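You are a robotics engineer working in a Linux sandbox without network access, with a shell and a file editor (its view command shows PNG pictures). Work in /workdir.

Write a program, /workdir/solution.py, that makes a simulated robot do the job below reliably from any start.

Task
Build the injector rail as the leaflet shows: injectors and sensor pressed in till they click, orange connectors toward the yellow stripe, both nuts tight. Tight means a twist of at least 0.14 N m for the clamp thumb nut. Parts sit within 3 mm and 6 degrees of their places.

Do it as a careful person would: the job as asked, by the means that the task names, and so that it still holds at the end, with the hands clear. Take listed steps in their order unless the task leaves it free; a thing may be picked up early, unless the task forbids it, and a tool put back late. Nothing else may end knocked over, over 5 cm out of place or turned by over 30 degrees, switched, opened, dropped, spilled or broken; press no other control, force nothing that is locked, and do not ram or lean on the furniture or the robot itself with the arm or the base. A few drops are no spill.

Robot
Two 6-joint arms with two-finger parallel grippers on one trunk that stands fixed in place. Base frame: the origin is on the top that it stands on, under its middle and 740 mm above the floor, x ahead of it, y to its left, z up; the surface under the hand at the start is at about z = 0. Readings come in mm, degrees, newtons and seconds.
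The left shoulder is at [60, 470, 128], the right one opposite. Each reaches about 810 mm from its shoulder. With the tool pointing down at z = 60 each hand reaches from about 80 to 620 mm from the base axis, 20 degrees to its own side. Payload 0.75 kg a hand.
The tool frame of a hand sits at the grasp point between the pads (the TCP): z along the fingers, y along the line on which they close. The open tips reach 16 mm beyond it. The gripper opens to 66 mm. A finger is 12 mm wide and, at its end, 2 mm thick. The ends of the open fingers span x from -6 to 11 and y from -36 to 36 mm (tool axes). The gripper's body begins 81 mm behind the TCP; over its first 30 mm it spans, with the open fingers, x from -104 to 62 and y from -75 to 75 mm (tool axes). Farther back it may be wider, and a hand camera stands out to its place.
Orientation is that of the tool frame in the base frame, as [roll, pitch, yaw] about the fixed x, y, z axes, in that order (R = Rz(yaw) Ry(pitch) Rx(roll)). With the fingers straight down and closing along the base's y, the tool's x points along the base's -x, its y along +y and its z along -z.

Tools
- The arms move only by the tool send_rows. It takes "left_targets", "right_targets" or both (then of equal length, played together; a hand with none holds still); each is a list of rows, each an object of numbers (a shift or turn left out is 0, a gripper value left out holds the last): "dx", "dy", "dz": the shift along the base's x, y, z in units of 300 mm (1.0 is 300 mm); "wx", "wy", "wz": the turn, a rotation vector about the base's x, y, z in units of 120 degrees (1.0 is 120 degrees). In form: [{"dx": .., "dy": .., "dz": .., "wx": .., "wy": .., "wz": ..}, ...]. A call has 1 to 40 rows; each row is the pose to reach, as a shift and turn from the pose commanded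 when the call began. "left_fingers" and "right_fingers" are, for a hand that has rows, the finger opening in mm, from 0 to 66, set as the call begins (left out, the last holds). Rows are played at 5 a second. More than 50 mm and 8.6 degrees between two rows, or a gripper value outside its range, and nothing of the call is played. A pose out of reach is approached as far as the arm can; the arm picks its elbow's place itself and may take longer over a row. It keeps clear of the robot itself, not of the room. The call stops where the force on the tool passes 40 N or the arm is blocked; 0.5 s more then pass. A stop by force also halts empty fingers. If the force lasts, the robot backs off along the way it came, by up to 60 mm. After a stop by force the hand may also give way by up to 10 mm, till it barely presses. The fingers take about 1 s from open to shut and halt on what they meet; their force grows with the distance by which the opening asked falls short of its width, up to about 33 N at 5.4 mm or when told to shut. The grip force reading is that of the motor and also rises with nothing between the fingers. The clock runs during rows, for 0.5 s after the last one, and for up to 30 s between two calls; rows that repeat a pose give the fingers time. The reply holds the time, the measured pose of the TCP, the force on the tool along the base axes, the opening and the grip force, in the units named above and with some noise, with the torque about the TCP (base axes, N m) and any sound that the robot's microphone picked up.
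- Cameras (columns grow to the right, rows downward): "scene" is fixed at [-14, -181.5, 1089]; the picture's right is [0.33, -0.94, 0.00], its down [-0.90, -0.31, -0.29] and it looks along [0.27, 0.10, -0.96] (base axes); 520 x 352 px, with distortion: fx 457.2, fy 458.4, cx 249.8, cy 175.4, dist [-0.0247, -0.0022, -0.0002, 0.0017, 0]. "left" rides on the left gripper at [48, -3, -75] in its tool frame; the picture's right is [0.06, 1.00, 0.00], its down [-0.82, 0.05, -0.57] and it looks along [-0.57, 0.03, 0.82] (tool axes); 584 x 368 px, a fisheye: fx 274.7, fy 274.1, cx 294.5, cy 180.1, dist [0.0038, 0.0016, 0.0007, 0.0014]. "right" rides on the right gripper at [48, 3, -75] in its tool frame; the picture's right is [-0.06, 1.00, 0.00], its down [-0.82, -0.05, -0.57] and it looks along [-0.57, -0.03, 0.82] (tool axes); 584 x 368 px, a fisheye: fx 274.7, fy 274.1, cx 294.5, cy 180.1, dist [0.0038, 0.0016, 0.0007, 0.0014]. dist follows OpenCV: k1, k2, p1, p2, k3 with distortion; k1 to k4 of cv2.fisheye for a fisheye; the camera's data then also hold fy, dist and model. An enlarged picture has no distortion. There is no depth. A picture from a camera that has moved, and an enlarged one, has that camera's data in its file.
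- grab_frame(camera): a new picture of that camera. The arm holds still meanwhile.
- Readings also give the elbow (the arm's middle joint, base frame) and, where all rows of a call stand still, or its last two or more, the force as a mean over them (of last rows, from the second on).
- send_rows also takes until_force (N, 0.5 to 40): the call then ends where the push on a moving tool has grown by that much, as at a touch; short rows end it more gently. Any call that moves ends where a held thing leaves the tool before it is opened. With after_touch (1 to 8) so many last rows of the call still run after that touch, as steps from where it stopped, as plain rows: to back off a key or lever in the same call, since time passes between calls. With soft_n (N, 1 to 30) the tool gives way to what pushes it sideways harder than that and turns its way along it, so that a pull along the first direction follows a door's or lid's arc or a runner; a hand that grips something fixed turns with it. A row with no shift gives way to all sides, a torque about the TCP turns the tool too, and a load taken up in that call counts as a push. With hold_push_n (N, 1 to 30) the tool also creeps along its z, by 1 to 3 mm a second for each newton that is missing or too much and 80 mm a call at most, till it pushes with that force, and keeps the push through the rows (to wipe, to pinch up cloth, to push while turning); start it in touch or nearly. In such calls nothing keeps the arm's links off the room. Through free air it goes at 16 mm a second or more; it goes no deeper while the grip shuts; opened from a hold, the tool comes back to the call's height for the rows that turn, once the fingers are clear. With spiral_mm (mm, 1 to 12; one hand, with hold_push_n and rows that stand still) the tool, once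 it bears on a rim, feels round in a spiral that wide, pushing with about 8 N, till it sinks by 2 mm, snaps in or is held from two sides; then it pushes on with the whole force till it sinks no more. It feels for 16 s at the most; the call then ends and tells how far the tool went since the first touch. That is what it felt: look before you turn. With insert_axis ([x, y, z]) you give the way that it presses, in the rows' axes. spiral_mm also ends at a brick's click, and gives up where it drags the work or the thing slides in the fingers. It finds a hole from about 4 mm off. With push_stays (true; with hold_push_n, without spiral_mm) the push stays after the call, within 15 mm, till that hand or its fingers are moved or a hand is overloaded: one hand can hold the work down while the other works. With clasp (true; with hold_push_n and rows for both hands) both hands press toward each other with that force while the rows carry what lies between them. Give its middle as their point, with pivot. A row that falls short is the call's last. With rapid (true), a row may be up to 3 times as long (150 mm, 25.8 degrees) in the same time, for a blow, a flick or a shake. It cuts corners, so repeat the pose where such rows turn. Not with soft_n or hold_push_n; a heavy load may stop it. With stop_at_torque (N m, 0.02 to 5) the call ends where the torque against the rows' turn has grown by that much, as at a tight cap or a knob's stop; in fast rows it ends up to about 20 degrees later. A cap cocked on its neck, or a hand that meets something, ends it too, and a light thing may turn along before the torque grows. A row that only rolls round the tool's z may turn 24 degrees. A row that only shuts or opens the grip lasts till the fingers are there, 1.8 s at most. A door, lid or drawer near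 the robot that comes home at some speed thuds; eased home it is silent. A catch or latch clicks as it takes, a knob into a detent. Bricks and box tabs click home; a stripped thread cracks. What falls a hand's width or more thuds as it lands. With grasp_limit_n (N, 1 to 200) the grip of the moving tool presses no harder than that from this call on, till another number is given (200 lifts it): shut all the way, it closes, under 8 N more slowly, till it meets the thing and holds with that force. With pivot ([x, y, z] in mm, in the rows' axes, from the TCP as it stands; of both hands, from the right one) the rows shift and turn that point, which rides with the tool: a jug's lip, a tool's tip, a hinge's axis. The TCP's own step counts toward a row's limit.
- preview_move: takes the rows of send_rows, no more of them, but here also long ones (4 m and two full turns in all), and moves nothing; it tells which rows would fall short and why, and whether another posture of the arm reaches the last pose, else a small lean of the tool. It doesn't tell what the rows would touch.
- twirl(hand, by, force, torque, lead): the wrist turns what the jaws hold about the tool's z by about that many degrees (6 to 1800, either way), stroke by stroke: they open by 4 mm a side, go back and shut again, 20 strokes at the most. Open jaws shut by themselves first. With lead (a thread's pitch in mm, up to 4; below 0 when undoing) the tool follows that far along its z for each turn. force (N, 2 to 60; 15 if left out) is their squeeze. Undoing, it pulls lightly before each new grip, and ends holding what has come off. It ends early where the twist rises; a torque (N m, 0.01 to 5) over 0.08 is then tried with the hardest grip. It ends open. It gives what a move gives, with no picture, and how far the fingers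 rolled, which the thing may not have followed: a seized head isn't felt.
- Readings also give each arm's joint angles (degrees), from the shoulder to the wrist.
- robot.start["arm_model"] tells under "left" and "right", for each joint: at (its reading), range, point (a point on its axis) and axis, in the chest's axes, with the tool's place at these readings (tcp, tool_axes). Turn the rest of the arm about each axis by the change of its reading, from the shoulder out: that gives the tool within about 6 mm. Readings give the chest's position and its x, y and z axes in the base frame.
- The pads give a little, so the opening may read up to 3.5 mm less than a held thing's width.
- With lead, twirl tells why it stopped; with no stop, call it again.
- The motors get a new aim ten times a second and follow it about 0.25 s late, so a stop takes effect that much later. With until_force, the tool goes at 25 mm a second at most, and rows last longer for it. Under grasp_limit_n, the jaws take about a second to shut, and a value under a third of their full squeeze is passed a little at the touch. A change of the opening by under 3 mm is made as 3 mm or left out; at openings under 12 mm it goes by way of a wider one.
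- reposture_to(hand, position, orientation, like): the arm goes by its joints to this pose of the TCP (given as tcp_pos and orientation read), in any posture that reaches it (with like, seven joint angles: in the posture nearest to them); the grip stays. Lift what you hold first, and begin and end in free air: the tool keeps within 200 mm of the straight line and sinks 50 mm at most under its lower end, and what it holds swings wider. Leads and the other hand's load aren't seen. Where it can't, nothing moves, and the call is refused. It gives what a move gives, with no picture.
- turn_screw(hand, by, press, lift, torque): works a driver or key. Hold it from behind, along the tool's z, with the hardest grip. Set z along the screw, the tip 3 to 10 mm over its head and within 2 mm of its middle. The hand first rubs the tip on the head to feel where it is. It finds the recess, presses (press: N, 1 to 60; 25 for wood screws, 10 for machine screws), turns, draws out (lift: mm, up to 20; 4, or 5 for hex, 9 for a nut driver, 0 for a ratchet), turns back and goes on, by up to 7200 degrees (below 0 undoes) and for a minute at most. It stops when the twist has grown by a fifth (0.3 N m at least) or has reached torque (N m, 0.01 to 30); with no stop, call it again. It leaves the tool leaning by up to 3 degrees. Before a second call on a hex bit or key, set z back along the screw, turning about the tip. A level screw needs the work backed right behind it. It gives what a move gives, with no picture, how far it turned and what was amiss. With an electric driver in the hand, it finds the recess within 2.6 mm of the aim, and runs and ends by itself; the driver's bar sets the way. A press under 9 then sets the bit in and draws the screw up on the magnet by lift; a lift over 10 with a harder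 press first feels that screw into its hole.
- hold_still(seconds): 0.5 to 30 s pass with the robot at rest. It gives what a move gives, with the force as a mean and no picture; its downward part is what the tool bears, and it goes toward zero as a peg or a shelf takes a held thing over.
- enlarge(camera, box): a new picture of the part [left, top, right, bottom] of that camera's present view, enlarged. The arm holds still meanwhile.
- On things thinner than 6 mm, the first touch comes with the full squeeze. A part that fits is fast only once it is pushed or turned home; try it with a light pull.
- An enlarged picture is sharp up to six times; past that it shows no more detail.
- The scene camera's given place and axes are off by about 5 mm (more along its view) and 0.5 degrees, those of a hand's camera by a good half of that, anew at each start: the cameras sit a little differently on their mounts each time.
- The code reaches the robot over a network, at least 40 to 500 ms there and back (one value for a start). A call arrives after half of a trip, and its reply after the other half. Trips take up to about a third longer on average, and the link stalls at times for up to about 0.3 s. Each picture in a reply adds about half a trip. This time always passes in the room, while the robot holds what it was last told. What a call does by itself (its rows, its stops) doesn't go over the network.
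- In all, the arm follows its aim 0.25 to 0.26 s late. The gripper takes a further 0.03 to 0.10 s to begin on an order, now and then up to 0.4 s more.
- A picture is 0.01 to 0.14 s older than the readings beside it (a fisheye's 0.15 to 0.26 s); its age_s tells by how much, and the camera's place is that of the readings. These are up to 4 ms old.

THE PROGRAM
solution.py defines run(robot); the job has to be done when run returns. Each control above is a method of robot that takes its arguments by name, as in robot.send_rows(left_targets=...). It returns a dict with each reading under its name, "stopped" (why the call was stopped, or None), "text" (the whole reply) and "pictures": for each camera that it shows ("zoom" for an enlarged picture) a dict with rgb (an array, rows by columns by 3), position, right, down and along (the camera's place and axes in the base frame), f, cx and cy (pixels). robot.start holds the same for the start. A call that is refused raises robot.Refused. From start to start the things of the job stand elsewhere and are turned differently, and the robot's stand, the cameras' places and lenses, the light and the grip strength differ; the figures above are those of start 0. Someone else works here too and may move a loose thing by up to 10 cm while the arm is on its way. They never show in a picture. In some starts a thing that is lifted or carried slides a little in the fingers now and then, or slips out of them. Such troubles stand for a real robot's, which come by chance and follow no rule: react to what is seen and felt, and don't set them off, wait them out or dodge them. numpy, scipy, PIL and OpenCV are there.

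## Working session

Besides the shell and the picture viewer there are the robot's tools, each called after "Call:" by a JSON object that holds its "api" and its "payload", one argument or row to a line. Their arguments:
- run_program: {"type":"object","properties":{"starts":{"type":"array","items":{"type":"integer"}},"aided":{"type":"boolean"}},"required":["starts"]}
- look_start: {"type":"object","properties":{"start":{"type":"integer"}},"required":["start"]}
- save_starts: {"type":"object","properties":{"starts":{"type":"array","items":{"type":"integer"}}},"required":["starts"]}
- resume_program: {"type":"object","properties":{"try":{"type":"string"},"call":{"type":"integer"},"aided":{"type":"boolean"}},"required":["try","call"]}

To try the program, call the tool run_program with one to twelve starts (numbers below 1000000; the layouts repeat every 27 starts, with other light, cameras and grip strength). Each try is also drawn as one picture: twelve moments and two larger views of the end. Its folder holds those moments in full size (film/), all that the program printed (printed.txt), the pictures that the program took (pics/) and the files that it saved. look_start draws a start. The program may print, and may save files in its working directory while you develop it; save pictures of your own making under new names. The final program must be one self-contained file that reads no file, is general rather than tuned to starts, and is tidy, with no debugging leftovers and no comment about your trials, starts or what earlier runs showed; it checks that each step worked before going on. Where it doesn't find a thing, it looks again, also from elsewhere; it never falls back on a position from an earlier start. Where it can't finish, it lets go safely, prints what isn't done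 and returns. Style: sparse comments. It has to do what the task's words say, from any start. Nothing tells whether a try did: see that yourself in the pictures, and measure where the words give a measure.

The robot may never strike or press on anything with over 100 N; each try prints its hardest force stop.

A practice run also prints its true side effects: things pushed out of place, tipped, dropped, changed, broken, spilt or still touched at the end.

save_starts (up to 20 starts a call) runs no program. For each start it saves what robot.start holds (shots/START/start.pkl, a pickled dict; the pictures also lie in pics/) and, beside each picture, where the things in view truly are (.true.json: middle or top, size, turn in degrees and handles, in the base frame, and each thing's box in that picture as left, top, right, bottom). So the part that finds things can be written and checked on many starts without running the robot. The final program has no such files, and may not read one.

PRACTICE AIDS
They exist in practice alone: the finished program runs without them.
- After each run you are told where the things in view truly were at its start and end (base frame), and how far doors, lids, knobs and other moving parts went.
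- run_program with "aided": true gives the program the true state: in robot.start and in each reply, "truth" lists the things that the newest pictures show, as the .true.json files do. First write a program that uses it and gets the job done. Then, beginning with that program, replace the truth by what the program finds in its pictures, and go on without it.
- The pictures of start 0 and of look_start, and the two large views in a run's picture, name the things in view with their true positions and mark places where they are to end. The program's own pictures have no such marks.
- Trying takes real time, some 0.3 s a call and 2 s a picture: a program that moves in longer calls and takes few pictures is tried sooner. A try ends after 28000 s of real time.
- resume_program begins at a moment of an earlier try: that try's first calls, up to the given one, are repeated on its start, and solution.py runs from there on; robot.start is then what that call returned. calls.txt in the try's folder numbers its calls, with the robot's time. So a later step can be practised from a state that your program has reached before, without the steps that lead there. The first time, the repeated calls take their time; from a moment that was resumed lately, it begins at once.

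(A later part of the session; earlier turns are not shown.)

```bash
cd /workdir; cat src/a_geom.py src/b_vision.py
```

```text
"""Builds the injector rail: seals, injectors, sensor, clamp bar and thumb nuts."""
import itertools
from contextlib import suppress
from functools import cached_property, partial

import cv2
import numpy as np
from numpy.linalg import inv, norm
from scipy.spatial import ConvexHull

# ---------------------------------------------------------------- geometry (mm, degrees)

X, Y, Z = np.eye(3)


def turn(vector):
    return cv2.Rodrigues(np.radians(np.asarray(vector, float)))[0]


def angles(R):
    return np.degrees(cv2.Rodrigues(np.ascontiguousarray(R[:3, :3]))[0].ravel())


def pose(R=None, p=None):
    T = np.eye(4)
    if R is not None:
        T[:3, :3] = R
    if p is not None:
        T[:3, 3] = p
    return T


def shift(x, y, z):
    return pose(None, (x, y, z))


def spin(vector):
    return pose(turn(vector))


def apply(T, points):
    return np.asarray(points) @ T[:3, :3].T + T[:3, 3]


def unit(v):
    return v / (norm(v) + 1e-12)


def wrap(a):
    return (a + 180) % 360 - 180


def heading(v):
    return np.degrees(np.arctan2(v[1], v[0]))


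def between(a, b):
    return np.degrees(np.arccos(np.clip(unit(a) @ unit(b), -1, 1)))


def swing(a, b):
    """The least turn that takes direction a to direction b."""
    return turn(unit(np.cross(a, b)) * between(a, b))


def nudge(T, x, centre=(0, 0, 0)):
    """T shifted by x[:3] and turned by x[3:] about its own point centre."""
    R, c = turn(x[3:]), apply(T, centre)
    return pose(R, c - R @ c + x[:3]) @ T


def difference(A, B, centre=(0, 0, 0)):
    return np.r_[apply(A, centre) - apply(B, centre), angles(A[:3, :3] @ B[:3, :3].T)]


def spread_along(R, sigmas):
    """The covariance of a pose whose shifts and turns along the axes R have these spreads."""
    A = np.kron(np.eye(2), R[:3, :3]) * sigmas
    return A @ A.T


def downward(yaw=0, pitch=0, roll=0):
    return turn(Z * yaw) @ np.diag([-1., 1, -1]) @ turn(Y * pitch) @ turn(X * roll)


def ring(r, z, x=0, y=0, n=40):
    a = np.arange(n) * 2 * np.pi / n
    return np.c_[x + r * np.cos(a), y + r * np.sin(a), np.full(n, z)]


class Solid:
    """A convex piece, or the rim of a hole; with a colour, its outline is looked for in pictures."""

    def __init__(self, points, colour=None):
        self.points, self.colour = np.array(points, float), colour
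        self.planes = None if str(colour).startswith('lit') else np.unique(ConvexHull(self.points).equations.round(5), axis=0)


def hole(r, z, colour, x=0):
    return Solid(ring(r, z, x), colour)


def lathe(profile, colour=None, x=0):
    return Solid(np.vstack([ring(r, z, x) for r, z in profile]), colour)


def rod(r, z0, z1, colour=None, x=0):
    return lathe([(r, z0), (r, z1)], colour, x)


def box(xs, ys, zs, colour=None):
    return Solid(list(itertools.product(xs, ys, zs)), colour)


def rounded_box(xs, ys, zs, r, colour):
    corner = [(.4 * r, 0), (.8 * r, .2 * r), (r, .8 * r)]
    P = lathe([(a, zs[0] + b) for a, b in corner] + [(a, zs[1] - b) for a, b in corner[::-1]]).points
    P[:, :2] += np.where(P[:, :2] > 0, (xs[1] - r, ys[1] - r), (xs[0] + r, ys[0] + r))
    return Solid(P, colour)


# ---------------------------------------------------------------- the parts, each in its own frame

PORTS, STUDS, SENSOR_PORT = (-60, -20, 20, 60), (-94, 94), 128
RAIL_TOP, SHOULDER, STUD_TOP = 34, 75, 90
PLACES = {'seal': PORTS, 'injector': PORTS, 'sensor': [SENSOR_PORT], 'bar': [0], 'nut': STUDS}  # in the leaflet's order
SHAPES = {
    'rail': [box((-108, 146), (-16.85, 16.85), (4, RAIL_TOP)), box((-108, 146), (-16.85, 16.85), (RAIL_TOP - .1, RAIL_TOP), 'red'),
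             box((-80, 80), (-36, -24), (3.9, 4.1), 'yellow'), box((-125, 163), (-40, 40), (0, 3.8)), box((-138, -108), (-9, 9), (10, 28)),
             hole(5, RAIL_TOP, 'lit', SENSOR_PORT)]
            + [hole(9.2, RAIL_TOP, 'lit', x) for x in PORTS] + [hole(5.2, RAIL_TOP - 5, 'lit bore', x) for x in PORTS]
            + [rod(r, z0, z1, None, x) for x in STUDS for r, z0, z1 in ((6.3, RAIL_TOP, SHOULDER), (3, SHOULDER, STUD_TOP))],
    'seal': [lathe([(8.2, 0), (9, .8), (9, 10.2), (8.2, 11)], 'green'), hole(5.35, 10.1, 'lit green')],
    'injector': [rod(4.9, 0, 26), lathe([(9.3, 25.8), (11.15, 27.6), (11.15, 36.8)]), lathe([(10.9, 36.8), (10.9, 58.9), (9.3, 60.5)], 'black'),
                 lathe([(4.45, 60.5), (4.45, 77), (3.45, 78)], 'brass'), rounded_box((-7.2, 7.2), (9, 25), (41.1, 54.5), 1.9, 'orange')],
    'sensor': [lathe([(3.9, 0), (4.9, 1), (4.9, 14.2)], 'brass'), lathe([(9.8, 14.2), (10.35, 14.8), (10.35, 18.4), (9.8, 19)], 'brass'),
               lathe([(8.4, 19), (10.35, 21), (10.35, 35.9), (8.1, 38.2)], 'blue'), lathe([(5.9, 38.2), (5.9, 45.5), (5.4, 46)], 'black')],
    'bar': [box((-106, 106), (-11, 11), (0, 8), 'steel')] + [hole(5.4, 8, 'lit', x) for x in PORTS] + [hole(3.5, 8, 'lit', x) for x in STUDS],
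    'nut': [lathe([(10.5, 4.7), (11, 5.2), (11, 15.5), (10.5, 16)], 'brass'), rod(8, 0, 4.7, 'brass'), hole(3.3, 16, 'lit'), hole(3.3, 0, 'lit')],
}


def fingers(opening, tips_only=False, colour='black'):
    blade = [(16, (-1.65, 8.3), (0, 1.85)), (-20, (-16.4, 16.9), (4.6, 13.8))] + [(-48, (-28, 27), (6, 29))] * (not tips_only)
    slide = [(-52, (-28, 10), (8, 70)), (-80, (-28, 27), (8, 70))]
    return [Solid([(x, s * (opening / 2 + y), z) for z, xs, ys in levels for x in xs for y in ys], colour)
            for levels in [blade] + [slide] * (not tips_only) for s in (-1, 1)]


# ---------------------------------------------------------------- pictures


class Picture:
    def __init__(self, data):
        self.data, self.rgb, self.f = data, data['rgb'], data['f']
        self.given = pose(np.array([data['right'], data['down'], data['along']]).T, data['position'])
        self.pose = self.given
        self.maps = {}

    def project(self, points):
        """Pixels of points in the camera's frame."""
        c, d = np.atleast_2d(points), self.data
        r = np.hypot(c[:, 0], c[:, 1]) + 1e-9
        if d.get('model') == 'fisheye':
            t = np.arctan2(r, c[:, 2])
            gain = t * np.polyval(np.r_[d['dist'][::-1], 1], t * t) / r
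        else:
            gain = 1 / np.maximum(c[:, 2], 1e-3)
            if 'dist' in d:
                gain = gain * np.polyval([d['dist'][1], d['dist'][0], 1], np.minimum(r * gain, 1) ** 2)
        return c[:, :2] * gain[:, None] * [self.f, d.get('fy', self.f)] + [d['cx'], d['cy']]

    def feature(self, colour):
        """A map that is higher on that colour than on what surrounds it."""
        if colour not in self.maps:
            image = cv2.GaussianBlur(self.rgb.astype('f4'), (0, 0), .8) + 12
            R, G, B = (image / 100).transpose(2, 0, 1)
            r, g, b = np.log(image).transpose(2, 0, 1)
            self.maps[colour] = {'red': R - G, 'orange': 1.5 * np.minimum(R - G, 2.5 * (G - B)), 'yellow': G - B, 'brass': 2 * (G - B),
                                 'green': 1.5 * (g - r).clip(-.05), 'blue': b - r, 'steel': 3 * (b - r), 'wood': 3 * (r - b),
                                 'black': -(r + g + b) / 3, 'dark': -((r + g + b) / 3).clip(4.05), 'lit': r, 'lit bore': r, 'lit green': g}[colour]
        return self.maps[colour]

    def edges(self, pixels, normals, colours, blur):
        """How sharply each colour falls off outward at pixels (points x trials x 2), from -1 to 1."""
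        out = np.zeros(pixels.shape[:2], 'f4')
        for colour in set(colours):
            key, rows = (colour, round(blur, 1)), colours == colour
            if key not in self.maps:
                soft = cv2.GaussianBlur(self.feature(colour), (0, 0), blur)
                self.maps[key] = np.dstack([cv2.Sobel(soft, -1, 1, 0), cv2.Sobel(soft, -1, 0, 1)]) * np.float32(-.31 * np.hypot(blur, 1.2))
            slope = cv2.remap(self.maps[key], pixels[rows].astype('f4'), None, cv2.INTER_LINEAR)
            out[rows] = (slope * normals[rows, None]).sum(2)
        return out / (np.abs(out) + .15)


def hidden(points, eye, solids, margin):
    out = np.zeros(len(points), bool)
    for s in solids:
        if s.planes is not None:
            a = points @ s.planes[:, :3].T + s.planes[:, 3] - margin
            b = (eye - points) @ s.planes[:, :3].T
            t = -a / np.where(np.abs(b) < 1e-9, 1e-9, b)
            out |= np.where(b < 0, t, 0).max(1).clip(0) < np.where(b >= 0, t, 1).min(1)
    return out


def outline(shape, T, picture, screens=()):
    """The visible outline of a shape at T in the camera's frame: points, pixels, outward normals, colours."""
    P, D, C = [np.zeros((0, 3))], [np.zeros((0, 3))], []
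    for s in shape:
        c = apply(T, s.points)
        if s.colour is None or c[:, 2].max() < 20:
            continue
        hull = cv2.convexHull((1000 * c[:, :2] / c[:, 2:].clip(5)).astype('f4'), returnPoints=False)[:, 0]
        a, b = s.points[hull], s.points[np.roll(hull, -1)]
        length = norm(b - a, axis=1)
        end = np.cumsum(length)
        n = int(np.clip(end[-1] * picture.f / norm(c, axis=1).min() / 6, 16, 300))
        at = (np.arange(n) + .5) * end[-1] / n
        k = np.searchsorted(end, at)
        along = (b - a)[k] / length[k, None]
        P.append(b[k] - along * (end[k] - at)[:, None])
        D.append(-along if s.planes is None else along)
        C += [s.colour] * n
    P, D, C = np.vstack(P), np.vstack(D), np.array(C, str)
    c = apply(T, P)
    u = picture.project(c)
    t = picture.project(apply(T, P + .05 * D)) - u
    N = np.c_[t[:, 1], -t[:, 0]] / (norm(t, axis=1)[:, None] + 1e-12)
    keep = (c[:, 2] > 10) & (u > 4).all(1) & (u < np.array(picture.rgb.shape[1::-1]) - 5).all(1)
    eye, rim = inv(T)[:3, 3], np.char.startswith(C, 'lit') * np.sign(P[:, 2] - 1) + 5 * (C == 'lit bore')
    keep &= (C != 'lit bore') | (eye[2] - P[:, 2] > .7 * norm(eye - P, axis=1))
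    keep[keep] = ~hidden((P + Z * rim[:, None])[keep], eye, shape, -.15)
    brass = keep & (C == 'brass')
    keep[brass] = ~hidden(P[brass], 2 * P[brass] - eye, [s for s in shape if s.colour == 'brass'], -.15)
    for solids, S in screens:
        keep[keep] = ~hidden(apply(inv(S), c[keep]), inv(S)[:3, 3], solids, .4)
    return P[keep], u[keep], N[keep], C[keep]


class Fit:
    """Fits a shape's outline to a picture, from a guess with the given spread (mm, degrees; base axes).

    T is the pose in the base frame, count the outline's points in view, score the share of them found within slack,
    evidence a score that grows with their number, info how well the picture fixes the pose, and spread the doubt that is left.
    """

    def __init__(self, shape, guess, picture, screens=(), reach=6., spread=(5, 5, 5, 3, 3, 3), centre=None, slack=.25):
        self.T, self.score, self.evidence, self.count, self.centre = guess, 0., 0., 0, np.zeros(3)
        eye = inv(picture.pose)
        screens = [(solids, eye @ S) for solids, S in screens]
        P, u, N, C = outline(shape, eye @ guess, picture, screens)
        if len(P) < 12:
            return
        self.centre = centre = P.mean(0) if centre is None else np.asarray(centre, float)
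        scale = picture.f / norm(apply(eye @ guess, centre))
        prior = np.diag(1 / np.array(spread, float) ** 2) if np.ndim(spread) == 1 else inv(spread)
        T = guess
        if reach * scale > 5:
            step = max(1.2, reach * scale / 25)
            g = np.arange(-reach * scale, reach * scale + .1, step)
            grid = np.stack(np.meshgrid(g, g), -1).reshape(-1, 2)
            score = picture.edges(u[:, None] + grid, N, C, max(step, .5 * scale)).clip(0).mean(0)
            best = grid[(score * (1 - .15 * (grid ** 2).sum(1) / (reach * scale) ** 2)).argmax()]
            c = apply(guess, centre)
            J = (picture.project(apply(eye, c + np.eye(3))) - picture.project(apply(eye, c))).T
            T = shift(*np.linalg.solve(100 * J.T @ J + prior[:3, :3], 100 * J.T @ best)) @ guess
        for span in np.maximum(np.array([2.5, 2, 1.3, .8, .5, .4]).clip(0, reach) * scale, [4, 4, 3, 3, 2.5, 2]):
            P, u, N, C = outline(shape, eye @ T, picture, screens)
            if len(P) < 12:
                return
            t = np.linspace(-span, span, 41)
            S = picture.edges(u[:, None] + t[:, None] * N[:, None], N, C, max(.7, span / 8))
            S[:, 1:-1] *= (S[:, 1:-1] >= S[:, :-2]) & (S[:, 1:-1] > S[:, 2:])
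            S = S[:, 1:-1] * (1 - .4 * (t[1:-1] / span) ** 2)
            d, sure = t[1:-1][S.argmax(1)], (2 * S.max(1) - .3).clip(0, 1)
            J = np.stack([((picture.project(apply(eye @ nudge(T, .01 * e, centre), P)) - u) * N).sum(1) * 100 for e in np.eye(6)], 1)
            pull, x = prior @ difference(T, guess, centre), np.zeros(6)
            for tolerance in span / np.array([1, 2, 3, 4]):
                H = J.T * sure / (1 + ((d - J @ x) / tolerance) ** 2) ** 2 / max(2, span / 2) ** 2
                x = np.linalg.solve(H @ J + prior, H @ d - pull)
            T = nudge(T, x, centre)
        found = (sure > .2) & (np.abs(d - J @ x) < max(1.2, slack * scale, picture.f / 650))
        self.shares = {colour: found[C == colour].mean() for colour in set(C)}
        weights = [(C == colour).sum() ** .5 for colour in self.shares]
        self.score = np.average(list(self.shares.values()), weights=weights)
        self.evidence = (self.score - .4) * sum(weights)
        self.T, self.count, self.info, self.spread = T, len(P), H @ J, inv(H @ J + prior)
```

```bash
cd /workdir; cat src/c_arm.py src/d_room.py
```

```text
# ---------------------------------------------------------------- the arms

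UPPER_ARM, FOREARM, HAND, CRANK = 305.94, 300., 199.8, 11.31
LOWEST, HIGHEST = np.array([-165, -95, 22, -165, 12, -170]), np.array([165, 66, 172, 165, 123, 170])
# A soft joint's command less its angle, as it turns down and up: by friction alone, and per 100 mm of lever under gravity.
LAG = np.array([[-.16, -.35, -.63, -.14, -.24, -.18], [.14, .38, .05, .14, .16, .1]])
SAG = np.array([[0, -.52, 0, -.46, -.18, 0], [0, -.15, 0, -.46, -.26, 0]])
STIFFNESS = np.array([2.9, 4.2, 7.2, 1.5, 4.5, .7])  # N m per degree
SHOULDER_JOINT, ROLL_JOINT = np.eye(6)[[1, 5]]
PAD = 3.3  # the middle of the fingertips along the tool's x
BITE = (PAD, 0, 12)  # where a held part swivels between the pads


class Trouble(Exception):
    """A step did not work out."""


class Stopped(Trouble):
    """The robot broke a move off."""


class Missing(Trouble):
    """A thing is not to be seen where it was."""


def skeleton(q):
    """Elbow, wrist and tool pose, from the shoulder."""
    R = turn(Z * q[0])
    elbow = (R @ turn(Y * (q[1] + CRANK)))[:, 2] * UPPER_ARM
    R = R @ turn(Y * (q[1] + q[2]))
    wrist = elbow + R[:, 2] * FOREARM
    R = R @ turn(Z * q[3]) @ turn(Y * q[4]) @ turn(Z * q[5])
    return elbow, wrist, pose(R, wrist + R[:, 2] * HAND)


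def joints(T):
    """The joint angles for one tool pose, or for a stack of them."""
    x, y, z = np.moveaxis(T[..., :3, 3] - T[..., :3, 2] * HAND, -1, 0)
    waist = np.arctan2(y, x)
    bend = np.arccos(np.clip((x * x + y * y + z * z - UPPER_ARM ** 2 - FOREARM ** 2) / (2 * UPPER_ARM * FOREARM), -1, 1))
    lean = np.arctan2(np.hypot(x, y), z) - np.arctan2(FOREARM * np.sin(bend), UPPER_ARM + FOREARM * np.cos(bend))
    a, b, c = np.moveaxis(T[..., :3, :3], (-2, -1), (0, 1))
    a, b = np.cos(waist) * a + np.sin(waist) * b, np.cos(waist) * b - np.sin(waist) * a
    a, c = np.cos(lean + bend) * a - np.sin(lean + bend) * c, np.sin(lean + bend) * a + np.cos(lean + bend) * c
    q = np.stack([waist, lean, bend, np.arctan2(b[2], a[2]), np.arccos(np.clip(c[2], -1, 1)), np.arctan2(c[1], -c[0])], -1)
    return np.degrees(q) + (0, -CRANK, CRANK, 0, 0, 0)


def levers(q):
    elbow, wrist, T = skeleton(q)
    forearm, side = unit(wrist - elbow), turn(Z * q[0])[:, 1]
    hand = np.cross(Z, T[:3, 2])
    return np.array([0, np.cross(Z, .2 * elbow + .8 * wrist + 50 * T[:3, 2]) @ side / 100, 0, hand @ forearm, hand @ unit(np.cross(forearm, T[:3, 2])), 0])


class Arm:
    """Poses are true ones: the readings, put right by error (joint offsets, base shift, camera mount) and by the height felt at a spot."""

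    def __init__(self, robot, side):
        self.robot, self.side, self.sign = robot, side, 1 if side == 'left' else -1
        self.base, self.wall = shift(60, 470 * self.sign, 128), np.inf
        self.error, self.felt = np.zeros(15), 0.
        self.lens = Picture(robot.start['pictures'][side])
        self.note(robot.start)
        self.bracket = inv(self.tool) @ self.lens.given
        self.lag, self.heard = LAG.copy(), ''
        self.held, self.hold, self.taken_at, self.parked = None, None, None, False
        self.recall()

    def note(self, reply):
        r, p, y = reply[self.side + '_orientation']
        self.q = joints(inv(self.base) @ pose(turn(Z * y) @ turn(Y * p) @ turn(X * r), reply[self.side + '_tcp_pos']))
        self.carrier = None
        self.opening, self.squeeze, self.force, self.torque = (
            np.array(reply[self.side + key]) for key in ('_opening', '_finger_force', '_force', '_ft_torque'))
        self.reply = reply #dev

    def recall(self):
        """Works out the commanded posture from the motors' effort, after the robot has changed it."""
        self.aim, self.doubt = self.pushing(self.q, -self.force, -self.torque), 1.

    def tool_at(self, q, error=None):
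        e = self.error if error is None else error
        return shift(*e[6:9] + Z * self.felt) @ self.base @ skeleton(q + e[:6])[2]

    def mount(self, error=None):
        e = self.error if error is None else error
        return self.bracket @ pose(turn(e[12:]), e[9:12])

    @property
    def tool(self):
        return self.tool_at(self.q)

    def solve(self, T):
        return wrap(joints(shift(*-self.error[6:9] - Z * self.felt - self.base[:3, 3]) @ T) - self.error[:6])

    def elbow_room(self, q):
        """The gap between the elbow and the wall on the left."""
        return self.wall - 25 - self.base[1, 3] - UPPER_ARM * np.sin(np.radians(q[..., 1] + CRANK)) * np.sin(np.radians(q[..., 0]))

    def reaches(self, T, spare=0):
        q = self.solve(T)
        return bool((q > LOWEST + spare).all() and (q < HIGHEST - spare).all() and self.elbow_room(q) > 22 + 5 * spare)

    def within_reach(self, T):
        """T, leaning outward about the fingertips as far as the arm is too short for it."""
        for _ in range(80):
            if self.solve(T)[2] > LOWEST[2]:
                break
            T = nudge(T, np.r_[0, 0, 0, .4 * unit(np.cross(T[:3, 2], T[:3, 3] - self.base[:3, 3]))], BITE)
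        return T

    def play(self, path, opening=None, **options):
        """Commands joint postures as rows; false if they ended at the torque asked for."""
        for first in range(0, len(path), 40):
            start, rows = skeleton(self.aim)[2], []
            for q in path[first:first + 40]:
                d = difference(skeleton(q)[2], start) / np.repeat((300, 120), 3)
                rows.append(dict(zip(('dx', 'dy', 'dz', 'wx', 'wy', 'wz'), d.tolist())))
            if opening is not None:
                options[self.side + '_fingers'] = float(opening)
            reply = self.robot.send_rows(**{self.side + '_targets': rows}, **options)
            self.note(reply)
            self.aim, why = q, reply['stopped']
            self.heard += reply['text'].partition('heard:')[2].partition('\n')[0]
            if why:
                log('  STOP', why, self.force, self.reply[self.side + '_ft_torque']) #dev
                self.note(self.robot.send_rows(**{self.side + '_targets': [{}] * 2}))
                self.recall()
                if 'stop_at_torque' not in options:
                    raise Stopped('the %s arm was stopped: %s' % (self.side, why))
                return False
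            if 'out of reach' in reply['text']:
                log('  SHORT', difference(self.tool, self.tool_at(q)), self.q) #dev
                self.recall()
                if norm(difference(self.tool, self.tool_at(q))[:3]) > 15:
                    raise Stopped('the %s arm fell short' % self.side)
        return True

    def steps(self, a, b, pace=40.):
        """Postures from a to b, evenly by the joints, none more than pace mm from the last."""
        n = 1
        while True:
            path = [a + (b - a) * k / n for k in range(n + 1)]
            poses = [skeleton(q)[2] for q in path]
            moves = np.array([difference(B, A) for A, B in zip(poses, poses[1:])])
            over = max(norm(moves[:, :3], axis=1).max() / pace, norm(moves[:, 3:], axis=1).max() / 7.5)
            if over <= 1:
                return path[1:]
            n = int(n * over) + 1

    def lead(self, q, way):
        """The command that brings the joints to q, each turning its way (-1, 1) or resting within its friction (0)."""
        low, high = self.lag + SAG * levers(q)
        return q + (low + high) / 2 + way * (high - low) / 2

    def jacobian(self, q, point=(0, 0, 0)):
        return np.array([difference(self.tool_at(q + .01 * e), self.tool_at(q), point) * 100 for e in np.eye(6)]).T

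    def pushing(self, q, force, torque=(0, 0, 0), point=(0, 0, 0)):
        """The command with which the tool's point, blocked at q, presses with this force."""
        return self.lead(q, 0) + np.r_[np.degrees(force) / 1000, torque] @ self.jacobian(q, point) / STIFFNESS

    def drive(self, goals, pace=40., learn=.12, relax=True):
        """Goes through these postures and comes to rest in the last; from its miss it learns the joints' lag."""
        path, last, aim, way = [], self.q, self.aim, np.zeros(6)
        for q in goals:
            if q is not last:
                way = np.sign(q - last) * (np.abs(q - last) > .02)
            ahead = self.lead(q, way)
            path += self.steps(aim, ahead, pace)
            last, aim = q, ahead
        self.play(path + [aim, aim] + [self.lead(last, 0)] * relax)
        miss = (last - self.q).clip(-.7, .7) * np.abs(way)
        self.lag = (self.lag + learn * miss * np.array([way < 0, way > 0])).clip(LAG - .9, LAG + .9)
        if learn:
            self.aim, self.doubt = self.aim - .5 * self.doubt * miss, .6 * self.doubt

    def arrive(self, goals):
        """Drives through free air; after a wide miss, the commanded posture is worked out anew."""
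        self.drive(goals)
        if norm(difference(self.tool, self.tool_at(goals[-1]))[:3]) > 7 and self.q[2] > 40:
            log('  RESYNC', self.q - goals[-1]) #dev
            self.lag = LAG.copy()
            self.recall()
            self.drive(goals[-1:])

    def line(self, T, pace=12., **options):
        start = self.tool
        d = difference(T, start)
        n = int(max(norm(d[:3]) / pace, norm(d[3:]) / 6)) + 1
        self.drive([self.solve(self.within_reach(nudge(start, d * k / n))) for k in range(1, n + 1)], **options)

    def settle(self, T, point=(0, 0, 0), across=.6, along=1.2, tilt=1., tries=12):
        """Brings the tool's point to its place in T, with as few joints as will do; along is the slack on the shoulder's arc."""
        if tries and norm(difference(T, self.tool, point)[:3]) > 4:
            self.line(T, 6)
        arc = self.jacobian(self.q, point)[:, 1]
        weight = (np.eye(6) - np.outer(arc / arc[2] * (1, 1, 0, 1, 1, 1), np.eye(6)[2])) / np.c_[[across, across, along, tilt, tilt, tilt]]
        misses, lag = [], self.lag
        while True:
            d = weight @ difference(T, self.tool, point)
            misses.append(max(norm(d[:2]), abs(d[2]), norm(d[3:])))
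            if misses[-1] < 1 or len(misses) > tries:
                return misses[-1] < 1
            if len(misses) > 4 and min(misses[-4:]) > max(2, .9 * min(misses[:-4])):  # something is in the way
                log('  BLOCKED', np.array(misses), self.force) #dev
                self.lag = lag
                return False
            J = weight @ self.jacobian(self.q, point)
            choices = []
            for moving in itertools.product((0, 1), repeat=6):
                change = np.linalg.lstsq(J * moving, d, rcond=None)[0] * moving
                choices.append((norm(d - J @ change) ** 2 + .006 * ((J * moving) ** 2).sum(), change))
            change = min(choices[1:], key=lambda c: c[0])[1]
            self.drive([self.q + change], learn=.4)

    def dipped(self, q, depth, point=(0, 0, 0)):
        """The posture that is lower by the shoulder alone: the other joints stay stuck, so the tool keeps its line."""
        return q - SHOULDER_JOINT * depth / self.jacobian(q, point)[2, 1]

    def dip(self, depth, point=(0, 0, 0), **options):
        self.drive([self.dipped(self.q, depth, point)], pace=2.5, learn=0, **options)

    def touch(self, points):
        """Dips till the lowest of these points of the tool bears on something, and gives its height there, or None."""
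        def height():
            return apply(self.tool, points)[:, 2].min()

        start, aim, rate = height(), self.lead(self.q, SHOULDER_JOINT), -self.jacobian(self.q, BITE)[2, 1]
        for angle in np.arange(.7, 16 / rate + 1, .35):
            self.play([aim + SHOULDER_JOINT * angle] * 2)
            log('      touch %.2f %.2f %.2f' % (angle, height(), angle - (start - height()) / rate), self.force) #dev
            if angle - (start - height()) / rate > .65:
                self.push(0)
                return height()

    def push(self, force, point=(0, 0, 0)):
        aim = self.pushing(self.q, -Z * force, point=point)
        self.play(self.steps(self.aim, aim, 4) + [aim] * 2)

    def stroke(self, force):
        """Presses down with this force for a moment."""
        rest, aim = self.aim, self.pushing(self.q, -Z * force)
        self.play(self.steps(rest, aim, 9) + [aim] * 3 + self.steps(aim, rest, 18))

    def roll(self, angle, pace=22., **options):
        """Turns the last joint alone, to that angle."""
        aim = self.aim + ROLL_JOINT * (angle - self.q[5])
        return self.play(list(np.linspace(self.aim, aim, int(abs(angle - self.q[5]) / pace) + 2)[1:]) + [aim] * 2, **options)

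    def grip(self, opening, force=200, rows=2):
        self.play([self.aim] * rows, opening, grasp_limit_n=force)

    @property
    def gripping(self):
        return self.opening > 4 and self.squeeze > 1

    def look(self, point=None, size=150):
        """A picture from the hand: the whole view, or size mm round a point."""
        if point is None:
            picture = Picture(self.robot.grab_frame(camera=self.side)['pictures'][self.side])
        else:
            c = apply(inv(self.tool @ self.mount()), point)
            height, width = self.lens.rgb.shape[:2]
            half = np.clip(self.lens.f * np.arctan2(size / 2, norm(c)), 45, height / 2 - 1)
            u = self.lens.project(c)[0].clip(half, (width - half - 1, height - half - 1))
            picture = Picture(self.robot.enlarge(camera=self.side, box=np.r_[u - half, u + half].tolist())['pictures']['zoom'])
        if self.carrier is None:
            self.carrier = inv(picture.given) @ self.base @ skeleton(self.q)[2]
        self.q = picture.q = joints(inv(self.base) @ picture.given @ self.carrier)
        picture.pose = self.tool @ self.mount()
        return picture

    def view(self, point, distance, R, above=0):
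        """The tool pose with axes R whose camera sees a point from that far, so many degrees above the picture's middle."""
        camera = pose(R) @ self.mount() @ spin(X * above)
        return pose(R, point - camera[:3, 2] * distance - camera[:3, 3])


# ---------------------------------------------------------------- what stands in the way

SHAPES['long block'] = [box((-100, 100), (-35, 35), (0, 32), 'wood')]
SHAPES['square block'] = [box((-30, 30), (-30, 30), (0, 20), 'wood')]
SHAPES['leaflet'] = [Solid([(x, y, z) for x in (-215, 215) for y, z in ((-6, 0), (134, 275), (197, 0))])]
SHAPES['pole'] = [rod(48, 0, 50), Solid(np.vstack([ring(32, 40), ring(60, 700, -150)]))]
SHAPES['foot'] = [rod(108, 0, 22), rod(62, 0, 170)]
SHAPES['wall'] = [box((0, 100), (-1000, 1000), (0, 900))]


def lattice(xs, ys, zs, gap):
    axes = [np.linspace(a, b, int(abs(b - a) / gap) + 2) for a, b in (xs, ys, zs)]
    P = np.array(list(itertools.product(*axes)))
    return P[((P == P.min(0)) | (P == P.max(0))).any(1)]


def cloud(shape, gap=5):
    """Points on the edges and faces of a shape."""
    out = []
    for s in shape:
        if s.planes is not None and len(s.points) == 8:
            out.append(lattice(*zip(s.points.min(0), s.points.max(0)), gap))
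        elif s.planes is not None:
            low, high = s.points[:40:4], s.points[-40::4]
            out += [s.points[::4]] + [low + (high - low) * t for t in np.linspace(0, 1, int((high - low)[0, 2] / gap) + 2)]
    return np.vstack(out)


PALM = (-30, 30), (-76, 76), (-112, -74)
HAND_BODY = np.vstack([lattice(*PALM, 12), lattice((30, 63), (-10, 10), (-95, -66), 10),
                       lattice((-105, -40), (-23, 23), (-140, -80), 14), lattice((-35, 35), (-35, 35), (-230, -112), 20)])
FINGER = np.array([(np.interp(-z, (-16, 20, 48, 74), np.array((-1.7, -16.4, -28, -22)) * (1 - a) + np.array((8.3, 16.9, 27, 22)) * a),
                    np.interp(-z, (-16, 20, 48, 74), np.array((0, 4, 6, 6)) * (1 - b) + np.array((2, 14, 24, 25)) * b), z)
                   for z in np.arange(16, -75, -4.5) for a in np.linspace(0, 1, 3 if z > 0 else 7) for b in (0, 1)])


def hand_points(opening):
    one = FINGER + Y * opening / 2
    return np.vstack([one, one * (1, -1, 1), HAND_BODY])


class Thing:
    def __init__(self, kind, T):
        self.kind, self.T, self.shape = kind, T, SHAPES[kind]
        self.seat = None  # its pose on the rail, once it has been stood there
        self.clicked = False
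        corners = np.vstack([s.points for s in self.shape])
        self.centre = (corners.min(0) + corners.max(0)) / 2
        self.radius = norm(corners - self.centre, axis=1).max()

    @cached_property
    def cloud(self):
        return cloud(self.shape)

    @property
    def middle(self):
        return apply(self.T, self.centre)

    def bottom(self, T):
        return apply(T, self.cloud)[:, 2].min()

    def distance(self, points, limit=30.):
        points = points[norm(points - self.middle, axis=1) < self.radius + limit]
        if len(points):
            points = apply(inv(self.T), points)
            for s in self.shape:
                if s.planes is not None:
                    limit = min(limit, (points @ s.planes[:, :3].T + s.planes[:, 3]).max(1).min())
        return limit


def clearance(points, things, limit=30.):
    return min([limit] + [t.distance(points, limit) for t in things])
```

```bash
cd /workdir; cat src/e_detect.py src/e_zcalib.py src/f_move.py
```

```text
# ---------------------------------------------------------------- spotting things by their colours

# Redness and yellowness, against the table's, at a colour's paler and deeper end; tolerance; least brightness.
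TINTS = {'red': ((.45, -.08), (1.2, -.1), .16, -1.5), 'orange': ((.33, .35), (.6, .85), .12, -1.2), 'yellow': ((.07, .55), (.1, 1.2), .12, -.8),
         'brass': ((.08, .29), (.2, .7), .07, -1), 'wood': ((.1, .14), (.13, .2), .05, -.7), 'green': ((-.28, .12), (-.9, .45), .15, -1.5),
         'blue': ((-.25, -.4), (-.55, -.9), .15, -1.2), 'steel': ((-.06, -.12), (-.1, -.24), .05, -.6), 'white': ((-.03, -.09), (-.06, -.14), .05, -.1)}


def patch(xs, ys, z):
    return np.array(list(itertools.product(xs, ys, [z])), float)


def border(x0, x1, y0, y1, z, out):
    """Points round a rectangle, that far outside it: as many at its ends as along its sides."""
    xs, ys = np.linspace(x0, x1, 7)[1:-1], np.linspace(y0, y1, 7)[1:-1]
    return np.vstack([patch(xs, (y0 - out, y1 + out), z), patch((x0 - out, x1 + out), ys, z)])


def lying(radius, roll=0):
    return shift(0, 0, radius) @ spin(Y * 90) @ spin(Z * roll)


FACE = spin(X * 63.2)
# For each kind: where it shows which colour, or does not; the first colour is the one to go by.
LOOKS = {
    'leaflet': [('white', apply(FACE, border(-210, 210, 0, 297, 0, -9))), ('not white', apply(FACE, border(-210, 210, 0, 297, 0, 14))),
                ('not white', patch(range(-200, 201, 50), [-8], 0)), ('white', apply(FACE, patch(range(-200, 201, 50), [8], 0)))],
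    'rail': [('red', border(-108, 146, -17, 17, 32, -4)), ('not red', border(-108, 146, -17, 17, 20, 12)), ('yellow', patch(range(-72, 73, 18), [-32], 4))],
    'long block': [('wood', border(-100, 100, -35, 35, 30, -4)), ('not wood', border(-100, 100, -35, 35, 24, 7))],
    'square block': [('wood', border(-30, 30, -30, 30, 18, -4)), ('not wood', border(-30, 30, -30, 30, 14, 7))],
    'bar': [('steel', border(-106, 106, -11, 11, 8, -3)), ('not steel', border(-106, 106, -11, 11, 6, 5)), ('not steel', patch(PORTS, [0], 8))],
    'injector': [('orange', patch((-3, 3), (16, 21), 48)), ('black', np.vstack([ring(8, z, n=6) for z in (44, 56)])),
                 ('brass', np.vstack([ring(1.5, z, n=2) for z in (67, 74)])), ('not black', ring(18, 50, n=6))],
    'sensor': [('blue', np.vstack([ring(5, z, n=4) for z in (25, 33)])), ('brass', np.vstack([ring(2, 5, n=3), ring(4, 14, n=3)])), ('black', ring(2, 43, n=3))],
    'nut': [('brass', ring(7.5, 13, n=8)), ('not brass', ring(17, 10, n=10)), ('not black', ring(17, 10, n=10))],
    'seal': [('green', ring(6.5, 7, n=8)), ('not green', ring(15, 5, n=8))],
}
RESTS = {'injector': [lying(11, -10), lying(11, 190), shift(0, 0, 3)], 'sensor': [lying(10.4)], 'seal': [np.eye(4)], 'nut': [np.eye(4)]}
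TUMBLED = {'seal': [lying(9)], 'nut': [lying(11), shift(0, 0, 16) @ spin(X * 180)]}
TABLE = np.stack(np.meshgrid(np.arange(-60., 720, 4), np.arange(-680., 681, 4), [0.], indexing='ij'), -1)[:, :, 0]


class View:
    """A wide picture as maps of colours; fingers, arms and the leaflet are left out."""

    def __init__(self, picture, leaflets=()):
        self.picture, self.eye = picture, inv(picture.pose)
        r, g, b = np.log(cv2.GaussianBlur(picture.rgb.astype('f4'), (0, 0), .6) + 8).transpose(2, 0, 1)
        tone = np.dstack([r - g, g - b, (r + g + b) / 3])
        self.clear = np.pad(np.ones(np.array(r.shape) - 2, 'f4'), 1)
        for leaflet in leaflets:
            corners = leaflet.shape[0].points
            edges = np.vstack([np.linspace(p, q, 9) for p, q in itertools.combinations(corners, 2)])
            c = apply(self.eye @ leaflet.T, edges)
            if (c[:, 2] > 0).any():
                outer = cv2.convexHull(picture.project(c[c[:, 2] > 0]).astype('i4'))
                cv2.fillConvexPoly(self.clear, outer, 0)
        at, weight = self.pixels(TABLE[25:120:2, 40:-40:2].reshape(-1, 3))
        table = tone[at][weight > 0] if (weight > 0).sum() > 30 else tone.reshape(-1, 3)
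        tone -= np.median(table[table[:, 2] > np.percentile(table[:, 2], 85) - .5], 0)
        self.maps = {'black': (-(tone[..., 2] + .5) / .3).clip(0, 1)}
        for colour, (pale, deep, tolerance, darkest) in TINTS.items():
            d, span = tone[..., :2] - pale, np.subtract(deep, pale)
            d -= (d @ span / (span @ span)).clip(0, 1)[..., None] * span
            self.maps[colour] = np.exp(-(d ** 2).sum(2) / tolerance ** 2) * ((tone[..., 2] - darkest) / .2).clip(0, 1)
        for colour in ('steel', 'white'):
            self.maps[colour][picture.rgb.min(2) > 238] = 1
        self.maps.update({'not ' + colour: 1 - m for colour, m in self.maps.items()})
        bulk = cv2.morphologyEx((self.maps['black'] > .3).astype('u1'), cv2.MORPH_OPEN, np.ones((25, 25)))
        for _ in range(12):
            bulk = cv2.dilate(bulk, np.ones((5, 5))) & (self.maps['black'] > .1)
        self.clear *= 1 - cv2.dilate(bulk, np.ones((3, 3)))

    def pixels(self, points):
        """Where points show, and how well: near and steep is best."""
        c = apply(self.eye, points)
        u = (self.picture.project(c) + .5).clip(0, np.array(self.clear.shape[::-1]) - 1).astype(int)
        at = u[:, 1], u[:, 0]
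        return at, self.clear[at] * (c[:, 2] > 10) * (400 * self.picture.pose[2, 3] / (c * c).sum(1)) ** 6


def shown(views, colour, points):
    """The share of those points (along the last axis but one) in sight that show a colour."""
    total, weight = 0, 1e-12
    for view in views:
        at, w = view.pixels(points.reshape(-1, 3))
        total, weight = total + w * view.maps[colour][at], weight + w
    share, seen = (total / weight).reshape(points.shape[:-1]), (weight > 1e-9).reshape(points.shape[:-1])
    return share.mean(-1) / (.8 * seen.mean(-1) + .2)


def ground(points, things):
    """The height of the flat tops under these points."""
    top = np.zeros(points.shape[:-1])
    for thing in things:
        p = apply(inv(thing.T), points)
        for s in thing.shape:
            low, high = s.points.min(0), s.points.max(0)
            if len(s.points) == 8 and high[0] - low[0] > 50:
                top = np.maximum(top, ((p > low) & (p < high))[..., :2].all(-1) * (high[2] + thing.T[2, 3]))
    return top


def spot(kind, views, supports=(), near=None):
    """Where the views show things of a kind, on the table or on the supports: (score, pose), best first."""
    chance, found = np.random.default_rng(0), []
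    level = ground(TABLE, supports)
    for rest in RESTS.get(kind, [np.eye(4)]):
        key = apply(rest, LOOKS[kind][0][1].mean(0))
        rest = shift(-key[0], -key[1], 0) @ rest
        probes = [(colour, apply(rest, points)) for colour, points in LOOKS[kind]]
        radius = max(norm(points[:, :2], axis=1).max() for _, points in probes)
        size = np.ptp(probes[0][1][:, :2], axis=0).prod() / 16
        mask = (shown(views, probes[0][0], (TABLE + Z * (level + key[2])[..., None])[:, :, None]) > .35).astype('u1')
        count, labels = cv2.connectedComponents(cv2.dilate(mask, np.ones((3, 3))))

        def judge(H):
            c, s = np.cos(H[:, 3:]), np.sin(H[:, 3:])
            shares = [shown(views, colour, H[:, None, :3] + np.dstack([c * p[:, 0] - s * p[:, 1], s * p[:, 0] + c * p[:, 1], 0 * c + p[:, 2]]))
                      for colour, p in probes]
            return np.sqrt(shares[0] * np.prod(np.array(shares[1:]) + .03, 0) ** (1 / (len(shares) - 1)))

        for label in range(1, count):
            if mask[labels == label].sum() < max(2, size / 5):
                continue
            cells = np.c_[TABLE[labels == label][:, :2], level[labels == label]]
            n = int(radius * 30)
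            H = np.c_[cells[chance.integers(len(cells), size=n)], chance.uniform(0, 2 * np.pi, n)]
            if near is not None:
                H = np.r_[apply(near, key * (1, 1, 0)), np.radians(heading(near[:3, 0]))] + chance.normal(0, (12, 12, 0, .03), (500, 4))
            for sigma in np.array([6, 4, 2.5, 1.5, 1]) * max(.5, radius / 70):
                H = np.repeat(H[np.argsort(-judge(H))[:12]], 20, 0)
                H[np.arange(240) % 20 > 0] += chance.normal(0, sigma * np.array([1, 1, 0, 1 / radius]), (228, 4))
            scores = judge(H)
            x, y, z, yaw = H[scores.argmax()]
            found.append((scores.max(), shift(x, y, z) @ spin(Z * np.degrees(yaw)) @ rest))
    return sorted(found, key=lambda f: -f[0])


# ---------------------------------------------------------------- calibration


class Calibration:
    """A Kalman filter over both arms' errors and the rail's place (x, y, z, turn)."""

    def __init__(self, arms, rail):
        self.arms, self.rail = arms, rail
        spread = [1.2, .6, .6, 3, 2.5, 3, 2, 2, 1.5, 2.5, 2.5, 4.5, .3, .3, .3]
        self.x, self.P = np.zeros(34), np.diag(np.r_[spread, spread, 1, 1, 1, 1]) ** 2
        self.place_rail(rail.T)

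    def place_rail(self, T, spread=(12, 12, .3, 2)):
        self.x[30:] = T[0, 3], T[1, 3], 0, heading(T[:3, 0])
        self.P[30:], self.P[:, 30:] = 0, 0
        self.P[30:, 30:] = np.diag(spread) ** 2
        self.publish()

    def publish(self):
        self.arms[0].error, self.arms[1].error = self.x[:15], self.x[15:30]
        self.rail.T = pose(turn(Z * self.x[33]), self.x[30:33])

    def linearised(self, arm, picture, T, centre, own_fingers=False):
        """How far T, as seen in the picture, is from what the state foretells, and how that changes with the state."""
        seen, first = inv(picture.pose) @ T, 15 * self.arms.index(arm)

        def miss(x):
            tool = arm.tool_at(picture.q, x[first:first + 15])
            foretold = tool if own_fingers else pose(turn(Z * x[33]), x[30:33])
            return difference(tool @ arm.mount(x[first:first + 15]) @ seen, foretold, centre)

        now = miss(self.x)
        return now, np.array([(miss(self.x + .01 * e) - now) * 100 for e in np.eye(34)]).T

    def update(self, arm, picture, fit, own_fingers=False):
        miss, J = self.linearised(arm, picture, fit.T, fit.centre, own_fingers)
        noise = 4 * inv(fit.info + 1e-4 * np.eye(6)) + np.diag([.25, .25, .3, .12, .12, .12]) ** 2
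        S = J @ self.P @ J.T + noise
        if miss @ inv(S) @ miss > 60:
            return False
        K = self.P @ J.T @ inv(S)
        self.x, self.P = self.x - K @ miss, self.P - K @ J @ self.P
        self.publish()
        return True

    def follow(self, arm, picture, fit, play=1.):
        """Learns from a sight of the rail, which may have slid a little, or else have been moved."""
        self.P[30:, 30:] += np.diag([.7, .7, 0, .3]) ** 2 * play
        if not self.update(arm, picture, fit):
            log('  RAIL MOVED') #dev
            self.place_rail(fit.T)
            self.update(arm, picture, fit)


# ---------------------------------------------------------------- moving about


class Mover:
    """Keeps the arms clear of the things."""

    def __init__(self, robot):
        self.robot = robot
        self.arms = [Arm(robot, 'left'), Arm(robot, 'right')]
        self.things = [Thing('pole', np.eye(4))] + [Thing('foot', shift(60, y, 0)) for y in (470, -470)]
        self.things += [Thing('wall', shift(780, 0, 0)), Thing('wall', spin(Z * 90))]
        self.place_wall()

    def place_wall(self):
        """The bench stands in a corner; the wall on the left is taken to be just past the arm's foot, or past the outermost thing."""
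        y = self.arms[0].wall = max([590] + [thing.middle[1] + 190 for thing in self.of(*PLACES)])
        self.of('wall')[1].T[1, 3] = y

    def of(self, *kinds):
        return [t for t in self.things if t.kind in kinds]

    def others(self, *but):
        return [t for t in self.things if t not in but]

    def room(self, arm, q, floor=30., enough=25.):
        """The least gap between the arm, with what it holds, and the things or a floor."""
        elbow, wrist, _ = skeleton(q + arm.error[:6])
        tool = arm.tool_at(q)
        points = hand_points(arm.opening)
        if arm.held:
            points = np.vstack([points, apply(arm.hold, arm.held.cloud)])
        points = apply(tool, points)
        things = self.others(arm.held)
        gap = min(clearance(points, things, enough), points[:, 2].min() - floor + enough, arm.elbow_room(q))
        forearm = apply(arm.base, np.linspace(elbow, wrist, 12))
        return min(gap, clearance(forearm, [t for t in things if t.kind != 'foot'], enough + 40) - 40)

    def raised(self, arm, q, height):
        """Postures that lift the tool to a height, giving way where the arm is too short or too near the wall."""
        out, T = [q], arm.tool_at(q)
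        while T[2, 3] < height - 1:
            T = arm.within_reach(shift(0, 0, min(15, height - T[2, 3])) @ T)
            for _ in range(12):
                if arm.reaches(T):
                    break
                inward = unit((arm.base[:3, 3] - T[:3, 3]) * (1, 1, 0))
                if arm.solve(T)[2] < LOWEST[2]:
                    T = shift(*3 * inward) @ T
                elif arm.elbow_room(arm.solve(T)) <= 22:
                    T = shift(*-3 * inward) @ T
                else:
                    T = nudge(T, np.r_[0, 0, 0, np.cross(Z, inward) * (1.5 if arm.solve(T)[4] > HIGHEST[4] else -1.5)])
            if not arm.reaches(T) or np.abs(arm.solve(T) - out[-1]).max() > 25:
                break
            out.append(arm.solve(T))
        return out

    def free(self, arm, a, b, gap):
        return all(self.room(arm, q) >= gap for q in [a] + arm.steps(a, b, 20)[::-1])

    def route(self, arm, goal):
        """The legs of a way to a posture: up, across and down."""
        low = min(arm.tool[2, 3], arm.tool_at(goal)[2, 3])
        chance = np.random.default_rng(0)
        for gap, detours in ((24, 0), (14, 0), (14, 25), (5, 25)):
            for height in low + np.array([0, 25, 50, 85, 130, 190]):
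                up, down = self.raised(arm, arm.q, height), self.raised(arm, goal, height)[::-1]
                if min(self.room(arm, up[-1]), self.room(arm, down[0])) < gap:
                    continue
                if min(self.room(arm, q, 0) - min(3, self.room(arm, ends, 0) - 1) for leg, ends in ((up, arm.q), (down, goal)) for q in leg) < 0:
                    continue
                if self.free(arm, up[-1], down[0], gap):
                    return up[1:], down[:1], down[1:]
                for _ in range(detours):
                    via = ((up[-1] + down[0]) / 2 + chance.normal(0, (15, 25, 25, 15, 20, 50)) - (0, 20, 0, 0, 0, 0)).clip(LOWEST, HIGHEST)
                    if self.free(arm, via, up[-1], gap) and self.free(arm, via, down[0], gap):
                        return up[1:], [via, down[0]], down[1:]
        raise Trouble('no clear way for the %s arm' % arm.side)

    def go(self, arm, T):
        T = arm.within_reach(T)
        if not arm.reaches(T, -1):
            raise Trouble('out of reach')
        for other in self.arms:
            if other is not arm and not other.parked:
                self.park(other)
        self.travel(arm, T)
        arm.parked = False

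    def park(self, arm):
        self.travel(arm, pose(downward(), (270, 470 * arm.sign, 260)))
        arm.parked = True

    def travel(self, arm, T):
        arm.felt = 0.
        arm.arrive([q for leg in self.route(arm, arm.solve(T)) for q in leg + leg[-1:]])
```

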